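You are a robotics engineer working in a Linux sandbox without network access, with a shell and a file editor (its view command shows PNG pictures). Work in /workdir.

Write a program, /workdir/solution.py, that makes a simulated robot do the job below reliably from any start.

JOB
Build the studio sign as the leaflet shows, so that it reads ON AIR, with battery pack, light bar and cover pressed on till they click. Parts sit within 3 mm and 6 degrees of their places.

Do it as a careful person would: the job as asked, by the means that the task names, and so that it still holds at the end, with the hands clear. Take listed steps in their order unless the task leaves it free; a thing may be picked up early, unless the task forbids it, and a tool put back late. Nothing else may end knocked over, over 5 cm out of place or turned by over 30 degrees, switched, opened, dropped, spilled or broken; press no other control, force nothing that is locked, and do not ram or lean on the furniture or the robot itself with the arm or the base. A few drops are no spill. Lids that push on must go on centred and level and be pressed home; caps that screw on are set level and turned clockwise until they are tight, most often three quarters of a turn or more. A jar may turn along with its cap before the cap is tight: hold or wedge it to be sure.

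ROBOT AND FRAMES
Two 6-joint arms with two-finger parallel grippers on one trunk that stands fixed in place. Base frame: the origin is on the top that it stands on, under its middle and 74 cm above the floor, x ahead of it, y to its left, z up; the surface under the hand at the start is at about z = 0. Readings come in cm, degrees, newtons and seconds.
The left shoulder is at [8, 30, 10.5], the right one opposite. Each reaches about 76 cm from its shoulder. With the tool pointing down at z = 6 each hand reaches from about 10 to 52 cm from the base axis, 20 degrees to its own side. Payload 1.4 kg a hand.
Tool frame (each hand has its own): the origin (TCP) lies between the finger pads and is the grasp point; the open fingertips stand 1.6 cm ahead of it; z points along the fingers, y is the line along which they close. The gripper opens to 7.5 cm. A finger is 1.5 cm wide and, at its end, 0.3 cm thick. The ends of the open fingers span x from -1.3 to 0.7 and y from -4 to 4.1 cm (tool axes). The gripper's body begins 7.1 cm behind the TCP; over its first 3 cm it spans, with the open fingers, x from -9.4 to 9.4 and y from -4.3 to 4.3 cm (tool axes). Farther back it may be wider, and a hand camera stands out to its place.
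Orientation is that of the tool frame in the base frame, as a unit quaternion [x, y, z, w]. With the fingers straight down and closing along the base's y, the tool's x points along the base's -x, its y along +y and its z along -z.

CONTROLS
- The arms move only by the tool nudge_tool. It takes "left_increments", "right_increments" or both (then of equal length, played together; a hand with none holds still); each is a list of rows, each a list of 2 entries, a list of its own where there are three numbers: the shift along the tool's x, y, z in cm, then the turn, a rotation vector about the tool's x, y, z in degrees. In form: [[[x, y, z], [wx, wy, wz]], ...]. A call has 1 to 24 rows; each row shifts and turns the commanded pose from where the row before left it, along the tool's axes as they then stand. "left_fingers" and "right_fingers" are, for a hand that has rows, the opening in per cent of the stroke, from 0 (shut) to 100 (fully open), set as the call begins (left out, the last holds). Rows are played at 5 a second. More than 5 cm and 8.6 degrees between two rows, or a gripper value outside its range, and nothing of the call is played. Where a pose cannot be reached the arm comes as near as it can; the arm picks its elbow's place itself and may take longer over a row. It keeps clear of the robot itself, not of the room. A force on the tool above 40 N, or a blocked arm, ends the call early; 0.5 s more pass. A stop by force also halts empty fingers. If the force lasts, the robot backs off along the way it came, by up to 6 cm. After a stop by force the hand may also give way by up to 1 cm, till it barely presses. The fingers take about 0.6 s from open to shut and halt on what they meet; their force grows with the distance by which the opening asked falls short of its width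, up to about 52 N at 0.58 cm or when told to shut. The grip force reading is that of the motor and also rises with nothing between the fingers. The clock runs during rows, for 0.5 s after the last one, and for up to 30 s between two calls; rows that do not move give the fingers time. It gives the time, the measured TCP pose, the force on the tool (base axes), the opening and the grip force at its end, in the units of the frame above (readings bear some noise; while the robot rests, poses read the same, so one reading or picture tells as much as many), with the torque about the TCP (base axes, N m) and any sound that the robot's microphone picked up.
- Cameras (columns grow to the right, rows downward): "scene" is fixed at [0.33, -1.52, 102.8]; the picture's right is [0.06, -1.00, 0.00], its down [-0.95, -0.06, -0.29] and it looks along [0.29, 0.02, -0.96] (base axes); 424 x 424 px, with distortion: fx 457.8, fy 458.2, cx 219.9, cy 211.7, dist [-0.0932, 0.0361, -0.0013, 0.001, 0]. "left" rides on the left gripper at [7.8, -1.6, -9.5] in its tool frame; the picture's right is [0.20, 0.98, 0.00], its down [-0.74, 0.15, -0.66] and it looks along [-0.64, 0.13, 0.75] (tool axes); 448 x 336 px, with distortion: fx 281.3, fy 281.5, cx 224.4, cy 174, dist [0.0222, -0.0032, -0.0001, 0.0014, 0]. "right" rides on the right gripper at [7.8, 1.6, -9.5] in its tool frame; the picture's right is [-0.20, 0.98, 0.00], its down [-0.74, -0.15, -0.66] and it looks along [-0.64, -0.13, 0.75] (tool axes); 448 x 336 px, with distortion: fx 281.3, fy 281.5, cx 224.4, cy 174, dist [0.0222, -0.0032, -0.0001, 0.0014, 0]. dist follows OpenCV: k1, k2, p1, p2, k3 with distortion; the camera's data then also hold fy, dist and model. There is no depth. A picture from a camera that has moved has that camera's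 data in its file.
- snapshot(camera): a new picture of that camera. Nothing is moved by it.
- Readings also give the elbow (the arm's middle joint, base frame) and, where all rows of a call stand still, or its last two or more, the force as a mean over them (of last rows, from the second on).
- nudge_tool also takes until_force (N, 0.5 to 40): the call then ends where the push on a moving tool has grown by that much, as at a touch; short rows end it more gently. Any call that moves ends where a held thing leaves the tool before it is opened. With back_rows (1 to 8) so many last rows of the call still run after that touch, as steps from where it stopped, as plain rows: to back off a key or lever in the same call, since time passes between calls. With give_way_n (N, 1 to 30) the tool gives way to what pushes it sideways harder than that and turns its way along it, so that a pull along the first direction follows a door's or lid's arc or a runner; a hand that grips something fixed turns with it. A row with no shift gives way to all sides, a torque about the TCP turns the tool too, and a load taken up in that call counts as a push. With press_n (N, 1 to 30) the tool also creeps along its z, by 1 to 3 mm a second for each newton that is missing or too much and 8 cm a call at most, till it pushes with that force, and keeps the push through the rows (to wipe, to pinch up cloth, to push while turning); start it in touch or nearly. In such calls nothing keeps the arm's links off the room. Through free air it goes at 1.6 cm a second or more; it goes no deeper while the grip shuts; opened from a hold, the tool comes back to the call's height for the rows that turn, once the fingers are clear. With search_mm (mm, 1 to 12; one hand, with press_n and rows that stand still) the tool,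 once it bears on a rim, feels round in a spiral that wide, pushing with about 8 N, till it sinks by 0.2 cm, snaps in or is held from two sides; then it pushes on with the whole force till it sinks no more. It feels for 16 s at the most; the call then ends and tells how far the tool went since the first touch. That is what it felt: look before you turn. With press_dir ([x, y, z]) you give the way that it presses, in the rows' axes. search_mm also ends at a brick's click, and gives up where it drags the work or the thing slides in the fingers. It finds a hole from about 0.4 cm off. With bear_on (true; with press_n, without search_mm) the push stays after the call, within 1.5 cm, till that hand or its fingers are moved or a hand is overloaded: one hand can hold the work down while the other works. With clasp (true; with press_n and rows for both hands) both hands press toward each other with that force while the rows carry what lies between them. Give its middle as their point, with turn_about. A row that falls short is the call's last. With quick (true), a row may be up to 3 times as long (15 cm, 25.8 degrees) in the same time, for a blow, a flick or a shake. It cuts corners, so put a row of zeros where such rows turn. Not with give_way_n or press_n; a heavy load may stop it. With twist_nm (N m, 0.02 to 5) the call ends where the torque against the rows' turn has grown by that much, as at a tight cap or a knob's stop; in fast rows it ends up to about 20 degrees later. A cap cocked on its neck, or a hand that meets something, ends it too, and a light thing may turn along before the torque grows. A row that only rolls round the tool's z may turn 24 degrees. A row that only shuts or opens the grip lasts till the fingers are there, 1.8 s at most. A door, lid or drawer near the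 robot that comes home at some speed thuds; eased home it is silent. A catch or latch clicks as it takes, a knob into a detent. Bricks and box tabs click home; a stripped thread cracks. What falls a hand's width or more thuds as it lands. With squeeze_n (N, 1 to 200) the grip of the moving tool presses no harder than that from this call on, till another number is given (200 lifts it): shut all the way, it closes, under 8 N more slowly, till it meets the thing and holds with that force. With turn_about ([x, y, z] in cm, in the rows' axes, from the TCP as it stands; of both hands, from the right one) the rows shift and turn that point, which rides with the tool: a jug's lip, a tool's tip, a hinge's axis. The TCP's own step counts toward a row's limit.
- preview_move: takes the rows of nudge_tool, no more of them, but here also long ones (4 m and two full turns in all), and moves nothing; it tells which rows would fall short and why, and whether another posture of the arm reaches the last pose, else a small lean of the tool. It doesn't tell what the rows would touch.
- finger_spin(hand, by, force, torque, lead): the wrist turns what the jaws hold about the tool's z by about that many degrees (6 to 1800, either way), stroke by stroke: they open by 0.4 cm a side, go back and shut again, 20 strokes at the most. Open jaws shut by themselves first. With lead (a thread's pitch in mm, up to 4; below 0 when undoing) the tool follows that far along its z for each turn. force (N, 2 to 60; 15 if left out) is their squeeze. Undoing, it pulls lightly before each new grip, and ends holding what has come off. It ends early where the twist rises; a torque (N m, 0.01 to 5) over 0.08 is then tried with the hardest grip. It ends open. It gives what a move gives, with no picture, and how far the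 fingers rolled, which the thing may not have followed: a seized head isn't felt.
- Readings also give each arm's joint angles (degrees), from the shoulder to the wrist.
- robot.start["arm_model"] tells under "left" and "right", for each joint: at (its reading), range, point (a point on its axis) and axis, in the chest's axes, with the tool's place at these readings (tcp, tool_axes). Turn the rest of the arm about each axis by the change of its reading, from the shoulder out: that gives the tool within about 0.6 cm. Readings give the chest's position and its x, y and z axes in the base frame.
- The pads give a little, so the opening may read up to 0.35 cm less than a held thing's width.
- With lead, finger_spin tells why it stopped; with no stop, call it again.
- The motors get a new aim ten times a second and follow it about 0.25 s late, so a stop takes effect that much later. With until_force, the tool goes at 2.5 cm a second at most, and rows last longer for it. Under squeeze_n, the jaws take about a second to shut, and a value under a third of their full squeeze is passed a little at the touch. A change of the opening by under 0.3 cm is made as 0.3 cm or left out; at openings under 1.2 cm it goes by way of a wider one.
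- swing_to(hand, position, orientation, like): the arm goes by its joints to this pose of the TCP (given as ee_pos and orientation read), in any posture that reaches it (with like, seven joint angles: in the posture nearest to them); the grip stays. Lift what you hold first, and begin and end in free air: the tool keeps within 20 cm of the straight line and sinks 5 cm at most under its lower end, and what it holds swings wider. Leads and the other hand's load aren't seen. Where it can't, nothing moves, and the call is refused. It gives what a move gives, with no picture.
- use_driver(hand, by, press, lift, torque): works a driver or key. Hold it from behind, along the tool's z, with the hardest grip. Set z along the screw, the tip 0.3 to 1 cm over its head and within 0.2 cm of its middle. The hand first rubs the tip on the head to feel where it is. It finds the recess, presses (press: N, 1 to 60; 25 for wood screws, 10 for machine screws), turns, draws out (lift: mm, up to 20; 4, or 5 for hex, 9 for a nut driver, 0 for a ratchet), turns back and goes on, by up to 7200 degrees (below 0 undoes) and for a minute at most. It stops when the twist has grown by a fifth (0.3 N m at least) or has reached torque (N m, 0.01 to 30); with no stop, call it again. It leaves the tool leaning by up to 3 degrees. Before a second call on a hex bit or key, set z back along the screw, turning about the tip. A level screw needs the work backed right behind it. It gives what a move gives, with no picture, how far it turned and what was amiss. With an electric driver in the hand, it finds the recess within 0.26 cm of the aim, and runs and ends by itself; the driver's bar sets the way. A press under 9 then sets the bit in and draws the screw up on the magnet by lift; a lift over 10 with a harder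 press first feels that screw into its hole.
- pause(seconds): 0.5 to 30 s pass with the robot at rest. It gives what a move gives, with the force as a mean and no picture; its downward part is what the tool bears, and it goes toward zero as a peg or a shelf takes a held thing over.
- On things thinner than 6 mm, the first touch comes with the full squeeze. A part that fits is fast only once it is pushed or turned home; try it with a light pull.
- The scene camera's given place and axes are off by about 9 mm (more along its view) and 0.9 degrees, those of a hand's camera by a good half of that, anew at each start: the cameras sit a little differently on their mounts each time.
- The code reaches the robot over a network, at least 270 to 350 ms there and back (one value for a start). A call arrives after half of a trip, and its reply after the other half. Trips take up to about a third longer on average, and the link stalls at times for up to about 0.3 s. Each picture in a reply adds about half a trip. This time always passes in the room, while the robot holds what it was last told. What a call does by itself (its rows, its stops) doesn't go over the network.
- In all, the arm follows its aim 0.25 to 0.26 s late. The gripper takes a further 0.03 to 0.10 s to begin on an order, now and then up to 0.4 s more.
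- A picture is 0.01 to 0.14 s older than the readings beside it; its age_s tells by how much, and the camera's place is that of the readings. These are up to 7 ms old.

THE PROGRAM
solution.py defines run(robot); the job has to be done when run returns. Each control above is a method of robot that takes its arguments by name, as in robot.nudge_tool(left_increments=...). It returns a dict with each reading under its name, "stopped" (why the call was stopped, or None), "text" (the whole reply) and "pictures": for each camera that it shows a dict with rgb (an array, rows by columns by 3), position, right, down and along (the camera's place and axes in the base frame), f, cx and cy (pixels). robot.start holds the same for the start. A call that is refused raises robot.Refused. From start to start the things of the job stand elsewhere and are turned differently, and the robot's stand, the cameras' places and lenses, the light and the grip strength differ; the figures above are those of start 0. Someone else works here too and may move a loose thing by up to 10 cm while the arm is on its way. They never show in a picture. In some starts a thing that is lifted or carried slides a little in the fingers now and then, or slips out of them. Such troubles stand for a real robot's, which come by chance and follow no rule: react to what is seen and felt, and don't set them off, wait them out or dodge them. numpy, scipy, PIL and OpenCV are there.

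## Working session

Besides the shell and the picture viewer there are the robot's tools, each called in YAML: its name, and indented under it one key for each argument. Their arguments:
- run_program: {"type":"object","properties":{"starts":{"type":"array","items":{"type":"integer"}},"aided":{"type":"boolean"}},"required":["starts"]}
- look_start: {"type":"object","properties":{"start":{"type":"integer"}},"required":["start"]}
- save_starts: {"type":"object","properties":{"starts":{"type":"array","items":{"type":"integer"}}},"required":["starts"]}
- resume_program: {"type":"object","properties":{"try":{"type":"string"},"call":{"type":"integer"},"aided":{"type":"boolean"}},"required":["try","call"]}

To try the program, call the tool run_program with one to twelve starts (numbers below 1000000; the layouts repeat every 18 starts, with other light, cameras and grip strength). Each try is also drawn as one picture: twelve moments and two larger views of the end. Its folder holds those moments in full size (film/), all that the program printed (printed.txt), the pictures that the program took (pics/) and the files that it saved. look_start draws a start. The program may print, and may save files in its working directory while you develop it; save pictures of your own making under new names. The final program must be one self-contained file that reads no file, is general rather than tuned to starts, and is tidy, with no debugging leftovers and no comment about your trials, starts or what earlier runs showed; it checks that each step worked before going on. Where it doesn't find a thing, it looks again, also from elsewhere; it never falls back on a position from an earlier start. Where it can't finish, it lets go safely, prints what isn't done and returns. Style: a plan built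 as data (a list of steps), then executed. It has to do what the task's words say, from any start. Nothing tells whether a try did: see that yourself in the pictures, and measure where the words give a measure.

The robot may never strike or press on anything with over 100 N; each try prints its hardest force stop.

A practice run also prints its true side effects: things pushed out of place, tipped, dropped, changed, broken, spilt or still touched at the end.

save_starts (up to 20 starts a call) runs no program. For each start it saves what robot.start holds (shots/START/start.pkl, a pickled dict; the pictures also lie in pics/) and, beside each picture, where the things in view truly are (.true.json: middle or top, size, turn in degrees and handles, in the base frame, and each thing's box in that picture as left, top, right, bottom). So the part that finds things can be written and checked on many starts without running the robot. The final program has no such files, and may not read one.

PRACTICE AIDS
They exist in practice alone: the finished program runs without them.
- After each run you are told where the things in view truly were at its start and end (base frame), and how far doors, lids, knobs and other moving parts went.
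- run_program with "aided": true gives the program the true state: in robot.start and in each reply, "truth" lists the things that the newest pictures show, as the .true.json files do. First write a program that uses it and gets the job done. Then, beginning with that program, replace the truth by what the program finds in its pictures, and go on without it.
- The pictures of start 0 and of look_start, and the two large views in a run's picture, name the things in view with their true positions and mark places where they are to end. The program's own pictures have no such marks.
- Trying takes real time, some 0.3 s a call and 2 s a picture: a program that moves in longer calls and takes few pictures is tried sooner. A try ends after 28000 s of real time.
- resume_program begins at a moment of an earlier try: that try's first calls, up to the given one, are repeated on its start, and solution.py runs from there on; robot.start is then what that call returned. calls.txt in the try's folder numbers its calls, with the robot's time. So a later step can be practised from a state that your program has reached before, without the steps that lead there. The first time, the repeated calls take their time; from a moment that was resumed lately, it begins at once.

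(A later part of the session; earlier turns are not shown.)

```bash
cd /workdir && echo "#### 326"; awk '/== find battery/{f=1} /== find light/{f=0} /== fit battery/{f=1} f' runs/049_start326/log.txt | head -30 | cut -c1-220; echo "#### 327";  awk '/== fit letter R/{f=1} f' runs/049_start327/log.txt | head -70 | cut -c1-260
```

```text
#### 326
v003 == find battery pack call 25 t None cpu 4
v006    inspect right 1.00 [ -0.68 -23.04   2.  ] | pack up[-0. -0.  1.] m19.0 e0.91 c0.93 s1.00 | pack up[-0.01  0.    1.  ] m10.9 e0.61 c0.60 s1.00 f0.81
v006   found battery pack credit 1.00 truth[-0.06  0.04  0.09] y91 t0
v018 == fit battery pack call 53 t None cpu 36
v019  pick right seat 2.7 3.2 [-0.26  0.   -0.97] 143.1
v020    sight 0.00 | pack up[-0. -0.  1.] m0.0 e0.00 c0.00 s0.00 [ 0.  0. -0.  0.  0.  0.] truth[-0.06  0.04  0.09] y91 t0
v020 fit battery pack: the battery pack is not as it was
v020 == fit battery pack call 57 t None cpu 37
v022    inspect right 0.99 [ -0.54 -23.14   1.91] | pack up[ 0. -0.  1.] m18.8 e0.96 c0.93 s1.00 | pack up[-0. -0.  1.] m10.9 e0.41 c0.66 s1.00 f0.76
v022   found battery pack credit 1.00 truth[-0.03 -0.01  0.02] y91 t0
v022  pick right seat 2.7 3.2 [-0.26  0.   -0.97] 156.1
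v023    sight 0.00 | pack up[ 0. -0.  1.] m0.0 e0.00 c0.00 s0.00 [-0.  0.  0.  0.  0.  0.] truth?[-0.03 -0.01  0.02] y91 t0
v023 fit battery pack: the battery pack is not as it was
v023 == fit battery pack call 64 t None cpu 39
v025    inspect right 0.99 [ -0.57 -23.09   1.98] | pack up[ 0. -0.  1.] m19.1 e0.95 c0.91 s1.00 | pack up[ 0.01 -0.02  1.  ] m11.4 e0.64 c0.63 s1.00 f0.76
v025   found battery pack credit 1.00 truth[-0.04 -0.02  0.03] y91 t0
v025  pick right seat 2.7 3.2 [-0.26  0.   -0.97] 169.6
v026    sight 0.00 | pack up[ 0. -0.  1.] m0.0 e0.00 c0.00 s0.00 [-0. -0.  0.  0.  0.  0.] truth[-0.04 -0.02  0.03] y91 t0
v026 fit battery pack: the battery pack is not as it was
v026 == fit battery pack call 71 t None cpu 40
v028    inspect right 1.00 [ -0.56 -23.08   1.97] | pack up[ 0. -0.  1.] m16.2 e0.75 c0.79 s1.00 | pack up[-0.01 -0.    1.  ] m9.4 e0.47 c0.53 s1.00 f0.88
v028   found battery pack credit 1.00 truth[0.27 0.09 0.21] y91 t0
v028  pick right seat 2.7 3.2 [-0.26  0.   -0.97] 182.4
v029    sight 0.00 | pack up[ 0. -0.  1.] m0.0 e0.00 c0.00 s0.00 [0. 0. 0. 0. 0. 0.] truth[0.27 0.09 0.1 ] y91 t0
v029 fit battery pack: the battery pack is not as it was
v029 == fit battery pack call 78 t None cpu 42
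v031    inspect right 0.99 [ -0.87 -23.19   1.9 ] | pack up[ 0. -0.  1.] m16.7 e0.78 c0.79 s1.00 | pack up[-0.01 -0.01  1.  ] m10.5 e0.55 c0.55 s1.00 f0.89
v031   found battery pack credit 1.00 truth[0.26 0.09 0.23] y91 t0
v031  pick right seat 2.7 3.2 [-0.26  0.   -0.97] 193.9
v032    sight 0.00 | pack up[ 0. -0.  1.] m0.0 e0.00 c0.00 s0.00 [-0.  0.  0.  0.  0.  0.] truth[0.26 0.09 0.09] y91 t0
#### 327
v046 == fit letter R call 235 t None cpu 56
v047  pick left hand over 28.7 3.3 [0.   0.97 0.26] 545.0
v048    sight 0.65 | R up[ 0.02 -1.   -0.02] m29.7 e0.83 c0.99 s0.99 [ 0.03  0.04 -0.03  0.71 -0.38 -0.55] truth[ 0.05 -0.18  0.1 ] y77 t91
v049    sight 0.61 | R up[ 0.02 -1.   -0.02] m30.6 e0.85 c0.99 s1.00 [-0.02 -0.01  0.01  0.01 -0.07 -0.02] truth[ 0.07 -0.17  0.09] y77 t91
v049   closed 3.3 0.0 [  0.39  -0.1   -0.85 -20.34   0.81   0.43]
v049 fit letter R: the fingers missed the letter R
v049 == fit letter R call 247 t 564.5 cpu 56
v051    inspect left 0.75 [-18.27  29.27   0.51] | R up[ 0.   -1.   -0.01] m28.5 e0.81 c0.98 s1.00 | R up[ 0.    1.   -0.01] m19.2 e0.51 c0.80 s1.00 f0.89
v051   found letter R credit 1.00 truth[ 0.11 -0.04  0.04] y73 t91
v051  pick left hand over 30.7 5.8 [0.5  0.87 0.  ] 569.8
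v052    sight 0.78 | R up[ 0.   -1.   -0.02] m22.9 e0.81 c0.98 s1.00 [ 0.5  -0.03 -0.03 -0.1  -0.26 -0.06] truth[-0.39 -0.01  0.07] y73 t91
v052     ! 257  ["left hand out of reach, approached as far as the arm can: row 1 (row 1: the arm would meet the robot's body; short by 0.9 cm and 2.0 degrees)"]
v052 fit letter R: the left arm was stopped: out of reach
v052 == fit letter R call 257 t 586.0 cpu 60
v054    inspect left 0.74 [-18.21  31.21   0.53] | R up[-0.   -1.   -0.01] m26.0 e0.72 c0.92 s1.00 | R up[-0.01  1.   -0.07] m13.6 e0.42 c0.68 s1.00 f0.95
v054   found letter R credit 1.00 truth[0.08 0.01 0.04] y73 t91
v054  pick left hand over 30.6 5.8 [0.5  0.87 0.  ] 589.6
v055    sight 0.79 | R up[-0.   -1.   -0.01] m22.8 e0.82 c0.99 s1.00 [ 0.46  0.01  0.02 -0.1  -0.29 -0.01] truth[-0.38  0.    0.02] y73 t91
v055     ! 263  ["left hand out of reach, approached as far as the arm can: row 4 (row 4: the arm would meet the robot's body; short by 0.6 cm and 0.0 degrees)"]
v055 fit letter R: the left arm was stopped: out of reach
v055 == fit letter R call 263 t 598.8 cpu 64
v057    inspect left 0.64 [-18.22  31.2    0.58] | R up[ 0.   -1.   -0.01] m17.7 e0.64 c0.96 s0.76 | R up[ 0.    1.   -0.01] m10.9 e0.41 c0.77 s0.77 f0.92
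v058    inspect left 0.74 [-18.67  31.24   0.6 ] | R up[ 0.01 -1.   -0.01] m29.7 e0.85 c0.97 s1.00 | R up[ 0.  1. -0.] m19.2 e0.52 c0.76 s1.00 f0.89
v058   found letter R credit 1.00 truth[ 0.12 -0.02  0.03] y73 t91
v058  pick left hand over 31.6 5.8 [0.5  0.87 0.  ] 612.9
v059    sight 0.80 | R up[ 0.   -1.   -0.01] m22.9 e0.82 c0.99 s1.00 [ 0.5  -0.02  0.03 -0.12 -0.24 -0.11] truth[-0.38  0.    0.01] y73 t91
v059     ! 273  ["left hand out of reach, approached as far as the arm can: row 4 (row 4: the arm would meet the robot's body; short by 0.3 cm and 0.0 degrees)"]
v059 fit letter R: the left arm was stopped: out of reach
v059 == fit letter R call 273 t 626.4 cpu 70
v061    inspect left 0.74 [-18.22  31.2    0.59] | R up[ 0.   -1.   -0.01] m29.8 e0.85 c0.97 s1.00 | R up[ 0.    1.   -0.01] m19.3 e0.50 c0.78 s1.00 f0.90
v061   found letter R credit 1.00 truth[ 0.11 -0.01  0.05] y73 t91
v061  pick right hand over 30.4 3.3 [0.   0.87 0.5 ] 417.9
v062    sight 0.63 | R up[ 0.   -1.   -0.01] m0.3 e0.30 c0.04 s0.02 [-0.   -0.04 -0.02 -0.01  0.03 -0.51] truth[0.11 0.03 0.07] y73 t91
v062 fit letter R: the letter R is not as it was
v062 == fit letter R call 282 t None cpu 75
v064    inspect right 0.78 [-18.71  31.21   0.55] | R up[ 0.   -1.   -0.01] m10.1 e0.62 c0.76 s0.57 | A up[-0.03  1.    0.09] m8.6 e0.60 c0.71 s0.67 f0.72
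v065    inspect left 0.74 [-18.76  31.27   0.6 ] | R up[ 0.01 -1.   -0.01] m25.3 e0.68 c0.87 s1.00 | R up[ 0.    1.   -0.01] m14.4 e0.38 c0.66 s1.00 f0.94
v065   found letter R credit 1.00 truth[0.06 0.04 0.1 ] y73 t91
v065  pick left hand over 31.4 5.8 [0.5  0.87 0.  ] 676.4
v066    sight 0.70 | R up[ 0.01 -1.   -0.01] m22.7 e0.80 c0.98 s1.00 [ 0.44  0.06  0.12  0.08 -0.05 -0.45] truth[-0.37 -0.02 -0.03] y73 t91
v066   closed 5.8 0.0 [ 0.83  0.49 -0.88 11.26  1.74  0.74]
v066 fit letter R: the fingers missed the letter R
v066 == fit letter R call 299 t 700.3 cpu 81
v068    inspect left 0.73 [-18.23  31.22   0.63] | R up[ 0.01 -1.   -0.02] m15.5 e0.63 c0.50 s1.00 | A up[-0.    1.   -0.01] m14.3 e0.50 c0.63 s1.00 f0.92
v069    inspect left 0.71 [-21.31  32.63   0.45] | R up[ 0.01 -1.   -0.02] m22.6 e0.77 c0.84 s0.97 | R up[ 0.  1. -0.] m16.1 e0.58 c0.73 s0.96 f0.77
v069   found letter R credit 1.00 truth[ 0.17 -0.03  0.11] y77 t91
v069 fit letter R: no way to take the letter R to its place
v069 == fit letter R call 306 t None cpu 85
v071    inspect left 0.71 [-21.37  32.63   0.51] | R up[ 0.   -1.   -0.01] m23.2 e0.79 c0.79 s0.99 | R up[0.01 1.   0.03] m13.4 e0.46 c0.79 s0.96 f0.78
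v071   found letter R credit 1.00 truth[ 0.11 -0.04  0.04] y77 t91
v071 fit letter R: no way to take the letter R to its place
v071 == fit letter R call 309 t None cpu 88
v073    inspect left 0.73 [-21.31  32.64   0.56] | R up[ 0.   -1.   -0.01] m22.9 e0.78 c0.82 s0.99 | R up[ 0.    1.   -0.01] m13.9 e0.44 c0.72 s0.98 f0.78
v073   found letter R credit 1.00 truth[ 0.11 -0.02  0.05] y77 t91
v073 fit letter R: no way to take the letter R to its place
v073 == fit letter R call 312 t None cpu 90
v075    inspect left 0.70 [-21.31  32.62   0.55] | R up[ 0.01 -1.   -0.01] m23.1 e0.69 c0.93 s0.98 | R up[-0.    1.   -0.01] m15.1 e0.43 c0.76 s0.97 f0.87
v075   found letter R credit 1.00 truth[ 0.12 -0.02  0.09] y77 t91
v075 fit letter R: no way to take the letter R to its place
v075 == fit letter R call 315 t None cpu 93
v077    inspect left 0.69 [-21.32  32.62   0.51] | R up[ 0.01 -1.   -0.01] m22.7 e0.68 c0.92 s0.99 | R up[ 0.    1.   -0.01] m14.5 e0.45 c0.78 s0.97 f0.88
v077   found letter R credit 1.00 truth[ 0.13 -0.03  0.07] y77 t91
v077 fit letter R: no way to take the letter R to its place
v077 == fit letter R call 318 t None cpu 95
v079    inspect left 0.72 [-21.33  32.63   0.53] | R up[ 0.   -1.   -0.01] m22.6 e0.68 c0.87 s0.98 | R up[-0.    1.   -0.01] m14.3 e0.44 c0.71 s0.96 f0.88
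v079   found letter R credit 1.00 truth[-0.34 -0.    0.05] y77 t91
v079 fit letter R: no way to take the letter R to its place
v079 Not done, these are not in place: letter R, letter I, letter A, red panel, cover
v079 end call 323 t 751.5 cpu 98
```

```bash
cd /workdir; wc -l src/*.py; cat src/m_seat.py src/n_job.py
```

```text
   161 src/a_kin.py
   107 src/b_shapes.py
   204 src/c_models.py
   297 src/d_view.py
    62 src/e_hand.py
   177 src/f_space.py
   259 src/g_arm.py
   157 src/h_world.py
   271 src/i_eyes.py
   235 src/j_plan.py
   348 src/k_find.py
   169 src/l_skills.py
   233 src/m_seat.py
   130 src/n_job.py
  2810 total


# ---------------------------------------------------------------- fitting the parts into the sign

HOVER, ENTERED, CAPTURE, FLEX = 0.5, 0.6, 0.12, 0.017
DIPS, ENTRIES = 8, 3
PRESSES, POKES = (15, 21, 26), (20, 27, 33)
REACHES = (0.25, 0.3, 0.35, 0.4, 0.45, 0.5, 0.55, 0.6)
ZIGZAG = [reach * (-1) ** k * Y for k, reach in enumerate(REACHES)]
STAR = [reach * rot(Z, 153 * k) @ Y for k, reach in enumerate(np.repeat(REACHES[:5], 2))]


def wiggle(force):
    """A push straight down that sways round a little, to help a part down its lead-in."""
    return [-Z * force * 0.6] + [force * (0.3 * rot(Z, turn) @ X - Z) for turn in range(0, 576, 72)] + [-Z * force]


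def captured(landings, holes, blur):
    return 1 / (1 + np.exp(np.minimum(30, (cdist(landings, holes, "chebyshev") - CAPTURE) / blur)))


class Opening:
    """The opening for a held part. Both ends of the part's underside are given as offsets from its rim, the first end first."""

    def __init__(self, arm, seat, end):
        self.arm, half = arm, arm.part.shape.high[0]
        self.turn = np.eye(4) if end > 0 else HALF_TURN
        self.rim = shift(0, 0, arm.part.depth) @ seat @ self.turn
        self.marks = np.array([(half, 0, 0), (-half, 0, 0)])

    def point(self, end):
        return apply(self.arm.hold @ self.turn, self.marks[end])

    def ends(self):
        return apply(inv(self.rim) @ self.arm.pose() @ self.arm.hold @ self.turn, self.marks) - self.marks

    def tool(self, ends):
        first, second = self.marks + ends
        along = unit(first - second)
        across = unit(np.cross(Z, along))
        place = pose(np.column_stack([along, across, np.cross(along, across)]), (first + second) / 2)
        return self.arm.tool_for(self.rim @ place @ self.turn)

    def sinks(self):
        """Tells whether a short part has gone in; one that stands in the lead-in is helped by a push."""
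        depth = -self.ends()[:, 2].mean()
        for force, least in ((5, -1), (10, -0.08)):
            if least < depth < 0.45:
                self.arm.push(self.arm.hold[:3, 3], wiggle(force))
                depth = -self.ends()[:, 2].mean() - FLEX * force
                print('       push', force, '%.2f' % depth)  #DBG
        return depth > 0.35

    def dip(self):
        """Dips a short part onto the rim, each time where the opening is now most likely to be, until it goes in."""
        holes = lattice(*[np.arange(-0.6, 0.61, 0.06)] * 2, [0])
        chances, correction = np.exp(-0.5 * (holes ** 2).sum(1) / 0.16 ** 2), np.zeros(3)
        for _ in range(DIPS):
            aim = holes[(captured(holes, holes, 0.05) @ chances).argmax()]
            self.arm.slide(*[self.tool(aim + correction + h * Z) for h in (1.0, 0.7, -0.65)], step=0.3, touching=True)
            landing = self.ends().mean(0) * (1, 1, 0)
            print('     dip', aim[:2], self.ends().ravel())  #DBG
            if self.sinks():
                return np.abs(self.ends().mean(0)[:2]).max() < 0.7
            chances *= 1 - 0.7 * captured([landing], holes, 0.03)[0]
            correction = np.clip(correction - 0.6 * (landing - aim), -0.5, 0.5)
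            self.arm.relax()
        return False

    def rub(self, hover, end, strokes, holding=(0, 0, 0)):
        """Bears on the rim with one end of a long part and rubs about until it sinks in; gives how deep it is then.

        Meanwhile the first end can be kept where it is by a holding force.
        """
        arm, point = self.arm, self.point(end)
        give = arm.give(point)
        against_drift = np.clip(np.linalg.solve(give[:2, :2], give[:2, 2]), -0.25, 0.25) * (not end)
        weight, steady = arm.bias_for(point, [*against_drift, -1]), arm.bias_for(self.point(0), self.rim[:3, :3] @ holding)
        most = min(5, 2 / give[2, 2], (40 if arm.part.tall else 28) / np.linalg.norm(arm.pose()[:2, :3] @ point))
        force, windup, trim, searched = min(3, most, 0.75 / give[2, 2]), 0.4, np.zeros((2, 3)), (strokes is STAR, 1, 0)
        aim = hover - np.outer((not end, 1), Z) * (hover[end, 2] + 0.1)
        arm.slide(self.tool(hover), step=0.25, touching=True)
        print('     hover', self.ends().ravel())  #DBG
        arm.slide(self.tool(hover), start=self.tool(hover), bias=steady)
        arm.slide(self.tool(aim), start=self.tool(hover), step=0.2, bias=steady)
        print('     touch', self.ends().ravel())  #DBG
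        arm.slide(self.tool(aim), start=self.tool(aim), bias=steady + weight * force)
        for stroke in [*strokes, None]:
            depth, miss = -self.ends()[end, 2], self.ends() - aim
            print('     rub', end, self.ends().ravel(), 'w %.2f F %.1f' % (windup, force), trim.ravel())  #DBG
            if abs(miss[end, 1]) > 0.95 or end and miss[0, 0] > 0.55:
                return -math.inf
            if depth > min(ENTERED, 0.55 * arm.part.depth) or stroke is None:
                return depth if abs(miss[end, 1]) < 0.6 else -math.inf
            if end:
                trim[:, 2] = np.maximum(-1, trim[:, 2] - 0.7 * np.maximum(0, miss[:, 2] - 0.3))
            elif strokes is ZIGZAG:
                trim[:, 0] = np.clip(trim[0, 0] - 0.5 * miss[0, 0], -0.5, 0.3)
            way = unit((stroke - miss[end]) * searched + 0.01 * stroke)
            goal, force = aim + trim, min(most, 1.2 * force)
            goal[end] += stroke + windup * way - max(0, depth) * Z
            arm.slide(self.tool(goal), step=0.22, bias=steady + weight * force)
            short = (stroke - (self.ends() - aim)[end]) * searched
            windup = np.clip(windup + 0.5 * short @ way, 0, 1.3)
            trim[end] += 0.5 * short


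class Fitter:
    """Brings a held part into its opening and presses it home."""

    def __init__(self, world, hands):
        self.world, self.hands = world, hands

    def height(self, arm, seat):
        """How far the highest corner of the held part's underside is above its seat."""
        return apply(arm.pose() @ arm.hold, underside(arm.part))[:, 2].max() - seat[2, 3]

    def enter(self, arm, seat, watcher):
        """Brings the part a little way into its opening: a short part at once, a long one end by end."""
        part = arm.part
        in_slot = part.long and not part.on_pins
        first = np.outer((HOVER, HOVER + 1.5 * part.long + 0.9 * part.tall), Z) - in_slot * (0.35 - 0.2 * part.tall) * X
        opening = max((Opening(arm, seat, end) for end in (1, -1)),
                      key=lambda o: min(4, leeway(arm.joints(o.tool(first)))) - np.linalg.norm(o.point(0)) / 10
                      - 10 * part.tall * arm.give(o.point(0))[2, 2])
        arm.slide(opening.tool(first + 0.5 * Z), step=0.5)
        self.hands.check_hold(arm, 0.15, watcher)
        if not part.long:
            return opening.dip()
        if opening.rub(first, 0, ZIGZAG if in_slot else STAR) < 0.4:
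            return False
        found = opening.ends()[0] * (part.on_pins, 1, 0) + 0.1 * in_slot * X
        second = found + np.outer((-min(1.2, 0.8 * part.depth), HOVER + 0.2), Z)
        if part.tall:
            return opening.rub(second, 1, ZIGZAG, 2 * X) > 0.4
        return opening.rub(second, 1, ZIGZAG, in_slot * X - 1.3 * Z) > 0.1

    def lower(self, arm, seat):
        """Runs a tall part down between its rails; tells whether it got to the bottom."""
        for level in (5.5, 3, 1.5, -0.3):
            arm.slide(arm.tool_for(shift(0, 0, level) @ seat), step=0.45, touching=True)
            print('   lower', level, '%.2f' % self.height(arm, seat))  #DBG
            if self.height(arm, seat) > max(level, 0) + 1.2:
                return False
        return True

    def press(self, arm, point, forces):
        """Presses down with a point (tool frame), harder each time, until there is a click."""
        for force in forces:
            if not arm.clicked:
                arm.push(point, [-Z * force * share for share in (0.7, 0.9, 1, 1)])
                print('   press', force, arm.clicked, apply(arm.pose(), point), arm.reply[arm.side + '_force'])  #DBG
                if arm.hitch:
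                    break
        arm.relax()

    def press_home(self, arm, seat, watcher):
        """Presses the held part down; tells whether it clicked or is seen to stand at the bottom of its opening."""
        part = arm.part
        if part.clicks:
            self.press(arm, arm.hold[:3, 3], PRESSES)
        else:
            for force in (5, 9):
                arm.push(arm.hold[:3, 3], wiggle(force))
                print('   seat push', force, '%.2f' % self.height(arm, seat))  #DBG
                if arm.hitch or self.height(arm, seat) < 0.2:
                    break
            arm.relax()
        if not (arm.clicked or part.tall):
            self.hands.check_hold(arm, 0.25, watcher)
            print('   height %.2f' % self.height(arm, seat), 'apart %.2f' % part.apart(arm.pose() @ arm.hold, seat), off_truth(part, seat))  #DBG
        return arm.clicked or (self.height(arm, seat) < 0.55 + 0.2 * part.tall
                               and (part.long or part.apart(arm.pose() @ arm.hold, seat) < 1.2))

    def insert(self, arm, seat, watcher):
        """One go at putting the held part in; tells whether it may be let go."""
        try:
            entered = self.enter(arm, seat, watcher) or arm.clicked
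            print('  entered', entered, arm.reply['t'], off_truth(arm.part, seat))  #DBG
            return entered and (not arm.part.tall or self.lower(arm, seat)) and self.press_home(arm, seat, watcher)
        except Trouble as trouble:
            print('  in insert:', trouble)  #DBG
            if arm.part is None:
                raise trouble
            return arm.clicked

    def seat(self, arm, seat):
        """Seats the held part and lets go of it. One that will not go in is lifted clear, and its grasp falls from favour."""
        part, watcher = arm.part, None
        self.world.travel(arm, arm.joints(arm.tool_for(shift(0, 0, part.depth + 2.5) @ seat)))
        arm.clicked = False
        for attempt in range(ENTRIES):
            if watcher is None and (attempt or part.needs_watching):
                watcher = self.hands.watcher(arm, seat)
            if not self.hands.check_hold(arm, 0.25, watcher):
                if attempt == 0:
                    continue
                if not part.tall:
                    self.hands.put_aside(arm)
                    raise Trouble(f"the {part.name} was not held as planned")
            nearly_home = arm.joints(arm.tool_for(shift(0, 0, 0.3) @ seat))
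            if self.world.room(arm, nearly_home[None], arm.opening, [PLINTH] + HOLDERS)[0] < 0:
                raise Trouble(f"the {part.name} sits too deep in the {arm.side} hand")
            if self.insert(arm, seat, watcher):
                part.seated = part.clicks and arm.clicked
                self.hands.let_go(arm)
                part.pose = seat
                return
            arm.slide(arm.tool_for(shift(0, 0, part.depth + 1.8 - self.height(arm, seat)) @ arm.pose() @ arm.hold), step=0.4)
        arm.grasp.cost += 7 * (not part.tall)
        raise Trouble(f"the {part.name} did not go into its place")

    def poke(self, part):
        """Presses a part that stands on its catch with the shut fingertips until it clicks."""
        planner, seat = self.hands.planner, part.seats[0]
        option = cheapest(planner.picks(part, seat, part.pokes, [(0, 0, 0)]))
        if option is None:
            raise Trouble(f"no hand can press on the {part.name}")
        arm, tools = option.arm, planner.ways_in(part, option.grasp, shift(0, 0, 0.2) @ seat)
        option.grasp.cost += 2
        self.hands.open_at(option, part, seat, 0)
        arm.slide(tools[2])
        self.hands.eyes.look(arm)
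        arm.slide(tools[1], step=0.35)
        arm.settle(tools[1], FINGERTIP[None], 0.15, 2)
        arm.clicked = False
        arm.slide(shift(0, 0, -0.2) @ tools[0], step=0.25, touching=True)
        print('  poke', arm.side, option.grasp.T[:3, 2], off_truth(part, seat))  #DBG
        self.press(arm, apply(inv(option.grasp.T), part.shape.high[2] * Z), POKES)
        part.seated, part.doubt = arm.clicked, None
        arm.slide(tools[-1])
        if not part.seated:
            raise Trouble(f"the {part.name} did not click")


# ---------------------------------------------------------------- the job

LETTERS = ["letter " + name for name in "ONRIA"]
LEAFLET_ORDER = ["battery pack", "light bar", *LETTERS, "red panel", "cover"]
PLAN = [
    *[("wake", side + " arm") for side in SIDE],
    ("survey", "work board"),
    *[("calibrate", side + " arm") for side in SIDE],
    *[("find", name) for name in LEAFLET_ORDER],
    ("fit", "battery pack"),
    ("fit", "light bar"),
    *[("fit", name) for name in LETTERS],
    *[("check", name) for name in LETTERS],
    ("fit", "red panel"),
    ("fit", "cover"),
    *[("park", side + " arm") for side in SIDE],
]
TRIES = {"wake": 5, "survey": 5, "calibrate": 4, "find": 2, "fit": 12, "check": 5, "park": 4}
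MAY_FAIL = ("find", "check", "park")
RAISED = [np.array([0.0, 12, 70, 84, 90, 0]), np.array([0.0, -20, 96, 80, 90, 0])]
BEARINGS = ((-60, 34, 0), (10, 28, 8), (-25, 30, -4), (40, 30, 4), (-90, 28, 8))


class Job:
    """The steps of the plan. Each raises Trouble unless it has seen to it that it is done, and may be run again."""

    def __init__(self, robot):
        self.world = World(robot, [battery_pack(), light_bar(), *map(letter, LETTER_Y), red_panel(), sign_cover()])
        self.eyes, self.planner = Eyes(robot, self.world), Planner(self.world)
        self.finder = Finder(self.world, self.eyes)
        self.hands = Hands(self.world, self.eyes, self.finder, self.planner)
        self.fitter = Fitter(self.world, self.hands)
        self.things = {**self.world.parts, **{side + " arm": arm for side, arm in self.world.arms.items()}}

    def wake(self, arm):
        """Raises the arm out of the picture and finds how its camera sits."""
        if np.abs(arm.q - FOLDED).max() > 20:
            self.world.go_along(arm, [arm.q, *RAISED, FOLDED])
        if self.eyes.calibrate_mount(arm) < 0.55:
            self.world.go_along(arm, [arm.q, arm.q + (3, 0, 0, -4, 0, 0)])
            raise Trouble(f"the {arm.side} camera does not show the fingers clearly")

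    def survey(self, _):
        """Finds the board and the leaflet. The panel and the cover will first be looked for in their holders."""
        for arm in self.world.arms.values():
            if self.world.failures or self.eyes.hidden_by(arm, FOLDED) > self.eyes.hidden_by(arm, STRETCHED) + 0.15:
                arm.rest = STRETCHED
            if not arm.is_parked():
                self.world.go_along(arm, [arm.q, arm.rest])
        self.finder.find_leaflet(self.eyes.find_site())
        self.world.parts["red panel"].pose = PANEL_CLIPS @ pose(rot(X, -3), (0, -0.22, 0))
        self.world.parts["cover"].pose = COVER_RESTS

    def calibrate(self, arm):
        """Looks at the plinth from several sides until the arm's true place is known."""
        side, good = SIDE[arm.side], 0
        for bearing, distance, aside in BEARINGS:
            along = rot(Z, bearing * side) @ rot(Y, 55) @ X
            points = lattice((-11, -2), (-10, 10), [PLINTH_TOP]) + side * aside * Y
            if self.eyes.go_to_see([arm], points, distance, lambda sight: 8 * (1 - sight @ along)):
                good += self.eyes.look(arm).fit > 0.55
            if good == 2:
                return
        raise Trouble(f"the {arm.side} camera does not show the board clearly")

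    def find(self, part):
        self.finder.locate(part)

    def fit(self, part):
        """Brings the part to its place. A click shows that it is home; parts without a catch are looked at."""
        if part.seated:
            return
        if not self.world.holder(part):
            if self.world.failures:
                part.doubt = None
            self.finder.review()
            self.finder.locate(part)
        if not part.is_home():
            self.fitter.seat(*self.hands.bring(part))
            if part.seated:
                return
            self.finder.confirm(part)
            if not part.is_home():
                raise Trouble(f"the {part.name} is not in its place")
        if part.clicks:
            self.fitter.poke(part)
        part.pose, part.seated = part.seats[0], True

    def check(self, part):
        """Looks again at a part that is in, and fits it anew if it has been pushed out since."""
        if part.seated:
            part.seated = False
            self.finder.confirm(part)
        self.fit(part)

    def park(self, arm):
        self.world.travel(arm, arm.rest)

    def clear_hands(self):
        """Puts down what a hand still holds and takes the hands away."""
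        for arm in self.world.arms.values():
                if arm.part is not None:
                    self.hands.put_aside(arm)
                self.park(arm)

    def carry_out(self, action, name):
        """Tries a step until it is done, and tells whether it is."""
        for failures in range(TRIES[action]):
            self.world.think_again(failures)
            try:
                print('==', action, name, clock(self))  #DBG
                getattr(self, action)(self.things.get(name))
                return True
            except Exception as trouble:
                print(f"{action} {name}: {trouble}")
                if not isinstance(trouble, Trouble): print(traceback.format_exc())  #DBG
        self.clear_hands()
        return False


def run(robot):
    job = Job(robot)
    for action, name in PLAN:
        if not job.carry_out(action, name) and action not in MAY_FAIL:
            break
    undone = [name for name in LEAFLET_ORDER if not job.world.parts[name].seated]
    print("Not done, these are not in place: " + ", ".join(undone) if undone else "The sign is built.")
```

```bash
cd /workdir; cat src/l_skills.py
```

```text
# ---------------------------------------------------------------- handling the parts

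TIPS = np.array([(-0.15, -1, 1.6), (-0.15, 1, 1.6), (0, 0, -1.0)])
IN_OTHER_HAND = np.diag([0.5, 0.5, 0.5, 1.5, 1.5, 1.5]) ** 2
TRANSFERS, HOLD_SEEN = 6, 0.41


def underside(part):
    return part.shape.corners[::2]


class Hands:
    """Picks parts up, passes them on and puts them down."""

    def __init__(self, world, eyes, finder, planner):
        self.world, self.eyes, self.finder, self.planner = world, eyes, finder, planner

    def held(self, arm):
        """The present hold as an option for the planner."""
        grasp = copy.copy(arm.grasp)
        grasp.T = inv(arm.hold)
        return Option(0, arm, grasp)

    def watcher(self, arm, place):
        """Takes the other hand to where it sees the held part come down on a place; None if it cannot get there."""
        part = arm.part
        keep_clear = [b for h in (0, part.depth + 3) for b in arm.boxes(arm.joints(arm.tool_for(shift(0, 0, h) @ place)))]
        low = apply(shift(0, 0, part.depth + 0.5) @ place, underside(part))
        points = np.vstack([low, (low + low.mean(0)) / 2, low + (0, 0, part.shape.high[2] / 2)])
        return self.eyes.go_to_see([self.world.other(arm)], points, 26 if part.long else 20,
                                   lambda sight: 10 * (np.abs(sight @ place[:3, 1]) - 0.7) ** 2 + 10 * (sight[:, 2] + 0.55) ** 2,
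                                   [part], keep_clear)

    def check_hold(self, arm, slack, watcher=None):
        """Looks how the part sits in the hand; tells whether it is clearly seen there. A long slide needs good evidence."""
        part, views = arm.part, [self.eyes.look(eye) for eye in (arm, watcher) if eye]
        if part.tall and not watcher:
            views.append(self.eyes.scene())
        h0 = arm.hold  #DBG
        hold, fit = self.eyes.measure_held(arm, views, slack)
        for more, lead, least in ((0.25, 0.03, 0), (0.65, 0.2, 0.58)):
            wider = self.eyes.measure_held(arm, views, slack + more)
            if wider[1] > max(least, fit + lead):
                print('  narrow %.2f wide %.2f' % (fit, wider[1]), more)  #DBG
                hold, fit = wider
        if fit > HOLD_SEEN:
            arm.hold = hold
        print('  hold', ' '.join('%.2f' % v.fit for v in views), 'fit %.2f' % fit, untwist(arm.hold @ inv(h0), h0[:3, 3]), off_truth(part, arm.pose() @ arm.hold))  #DBG
        if part.lamps is not None and fit > 0.45:
            lit = glow(views[0], part, arm.pose() @ arm.hold, self.eyes.occluders([part]))
            print('  glow', lit)  #DBG
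            if lit < -0.8:
                arm.hold, arm.grasp = arm.hold @ part.upside_down, copy.copy(arm.grasp)
                arm.grasp.T = part.upside_down @ arm.grasp.T
                raise Trouble(f"the {part.name} is held the wrong way up")
        return fit > HOLD_SEEN

    def grip(self, part, option, sight):
        """Lines the open hand up with the part as sight finds it in a view, closes in and shuts the fingers on it."""
        arm, grasp = option.arm, option.grasp
        for _ in range(3):
            place = sight(self.eyes.look(arm))
            tools = self.planner.ways_in(part, grasp, place, option.lean)
            if np.linalg.norm((apply(inv(tools[-1]) @ arm.pose(), FINGERTIP) - FINGERTIP)[:2]) < 0.35:
                break
            arm.slide(tools[-1])
        for goal, step in ((tools[1], 0.7), (tools[0], 0.35)):
            arm.slide(goal, step=step)
            if (inv(goal) @ arm.pose())[2, 3] < -0.8:
                grasp.cost += 1.5
                arm.relax()
                arm.slide(tools[-1])
                raise Trouble(f"something is in the way of the {arm.side} hand")
        arm.settle(tools[0], TIPS, 0.15, 2)
        arm.fingers(0)
        print('  closed', grasp.width, arm.opening, untwist(inv(grasp.T) @ inv(place) @ arm.pose(), FINGERTIP))  #DBG
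        if not max(-0.45, -0.6 * grasp.width) < arm.opening - grasp.width < 0.2:
            grasp.cost += 1.5
            arm.fingers(min(STROKE, max(arm.opening, grasp.width) + RELEASE_GAP))
            arm.slide(tools[-1])
            raise Trouble(f"the fingers missed the {part.name}")
        arm.part, arm.grasp, arm.hold = part, grasp, grasp.between_pads(inv(arm.pose()) @ place)

    def open_at(self, option, part, place, opening, make_way=2):
        """Takes a hand to where its approach to a part begins."""
        arm = option.arm
        if opening < arm.opening:
            arm.fingers(opening)
        self.world.travel(arm, arm.joints(self.planner.ways_in(part, option.grasp, place, option.lean)[-1]), make_way)
        if opening > arm.opening + 0.2:
            arm.fingers(opening)

    def pick_up(self, part, option):
        self.open_at(option, part, part.pose, option.opening)
        try:
            self.grip(part, option, lambda view: self.finder.sight(part, view))
        finally:
            part.doubt = None
        option.arm.slide(shift(0, 0, LIFT) @ option.arm.pose(), step=0.5)

    def let_go(self, arm):
        part, grasp = arm.part, self.held(arm).grasp
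        part.pose, part.doubt, arm.part = arm.pose() @ arm.hold, LEVEL + PROPPED / 4, None
        arm.fingers(min(STROKE, grasp.width + RELEASE_GAP))
        arm.slide(arm.pose() @ shift(0, 0, -stand_off(part, grasp)), step=0.5)

    def set_down(self, arm, place):
        part = arm.part
        self.world.travel(arm, arm.joints(arm.tool_for(shift(0, 0, LIFT) @ place)))
        self.check_hold(arm, 0.25)
        arm.slide(arm.tool_for(shift(0, 0, 0.8) @ place))
        arm.slide(arm.tool_for(shift(0, 0, -0.2) @ place), step=0.2, touching=True)
        print('  down', untwist(arm.pose() @ arm.hold @ inv(place), place[:3, 3]))  #DBG
        self.let_go(arm)
        part.pose = place

    def put_aside(self, arm):
        """Sets the held part down wherever there is room for it."""
        part, grasp = arm.part, self.held(arm).grasp
        self.planner.survey()
        obstacles = self.world.obstacles([part])
        places = self.planner.spots(part, min(ATTITUDES, key=lambda R: R[2] @ grasp.T[:3, 2]))
        strains = self.planner.strain(arm, (places @ grasp.T)[:, None])
        for place in places[np.argsort(strains)[:60]]:
            if np.isfinite(self.planner.put(arm, part, grasp, place, LIFT, obstacles)):
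                return self.set_down(arm, place)
        raise Trouble(f"there is no room to put the {part.name} down")

    def hand_over(self, giver, place, option):
        part, sightings = giver.part, []

        def sight(view):
            expected, doubt = (sightings[-1], IN_OTHER_HAND / 4) if sightings else (giver.pose() @ giver.hold, IN_OTHER_HAND)
            doubt = doubt + sum(self.world.calibration.uncertainty(arm.side, arm.q, apply(expected, part.middle))
                                for arm in (giver, option.arm))
            seen, fit = self.eyes.fit_part(part, expected, [view], doubt)
            print('  hand-over %.2f fit %.2f' % (view.fit, fit), untwist(seen @ inv(expected), apply(seen, part.middle)), off_truth(part, seen))  #DBG
            if fit > 0.45:
                sightings.append(seen)
            if not sightings:
                raise Trouble(f"the {part.name} is not clearly seen in the {giver.side} hand")
            return sightings[-1]

        self.world.travel(giver, giver.joints(giver.tool_for(place)))
        self.check_hold(giver, 0.25)
        self.open_at(option, part, giver.pose() @ giver.hold, min(STROKE, option.grasp.width + APPROACH_GAP), 0)
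        self.grip(part, option, sight)
        self.let_go(giver)

    def bring(self, part):
        """Takes the part, by as many transfers as it needs, into a hand that can seat it; gives that hand and the seat."""
        for _ in range(TRANSFERS):
            if not self.world.holder(part):
                picks = self.planner.picks(part, part.pose, part.grasps)
                move = self.planner.next_move(part, picks)
                print(' pick', move.arm.side, move.move, round(move.cost, 1), move.grasp.width, move.grasp.T[:3, 2], move.arm.reply['t'])  #DBG
                self.pick_up(part, next(pick for pick in picks if (pick.arm, pick.grasp) == (move.arm, move.grasp)))
            arm = self.world.holder(part)
            move = self.planner.next_move(part, [self.held(arm)] + [Option(15, arm, arm.grasp)] * part.tall)
            print(' move', arm.side, move.move, round(move.cost, 1), arm.grasp.T[:3, 2], arm.reply['t'])  #DBG
            if move.move == "seat":
                return arm, move.seat
            if move.move == "set down":
                self.set_down(arm, move.place)
            else:
                self.hand_over(arm, move.place, move.taker)
        raise Trouble(f"the {part.name} could not be brought to its place")
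```

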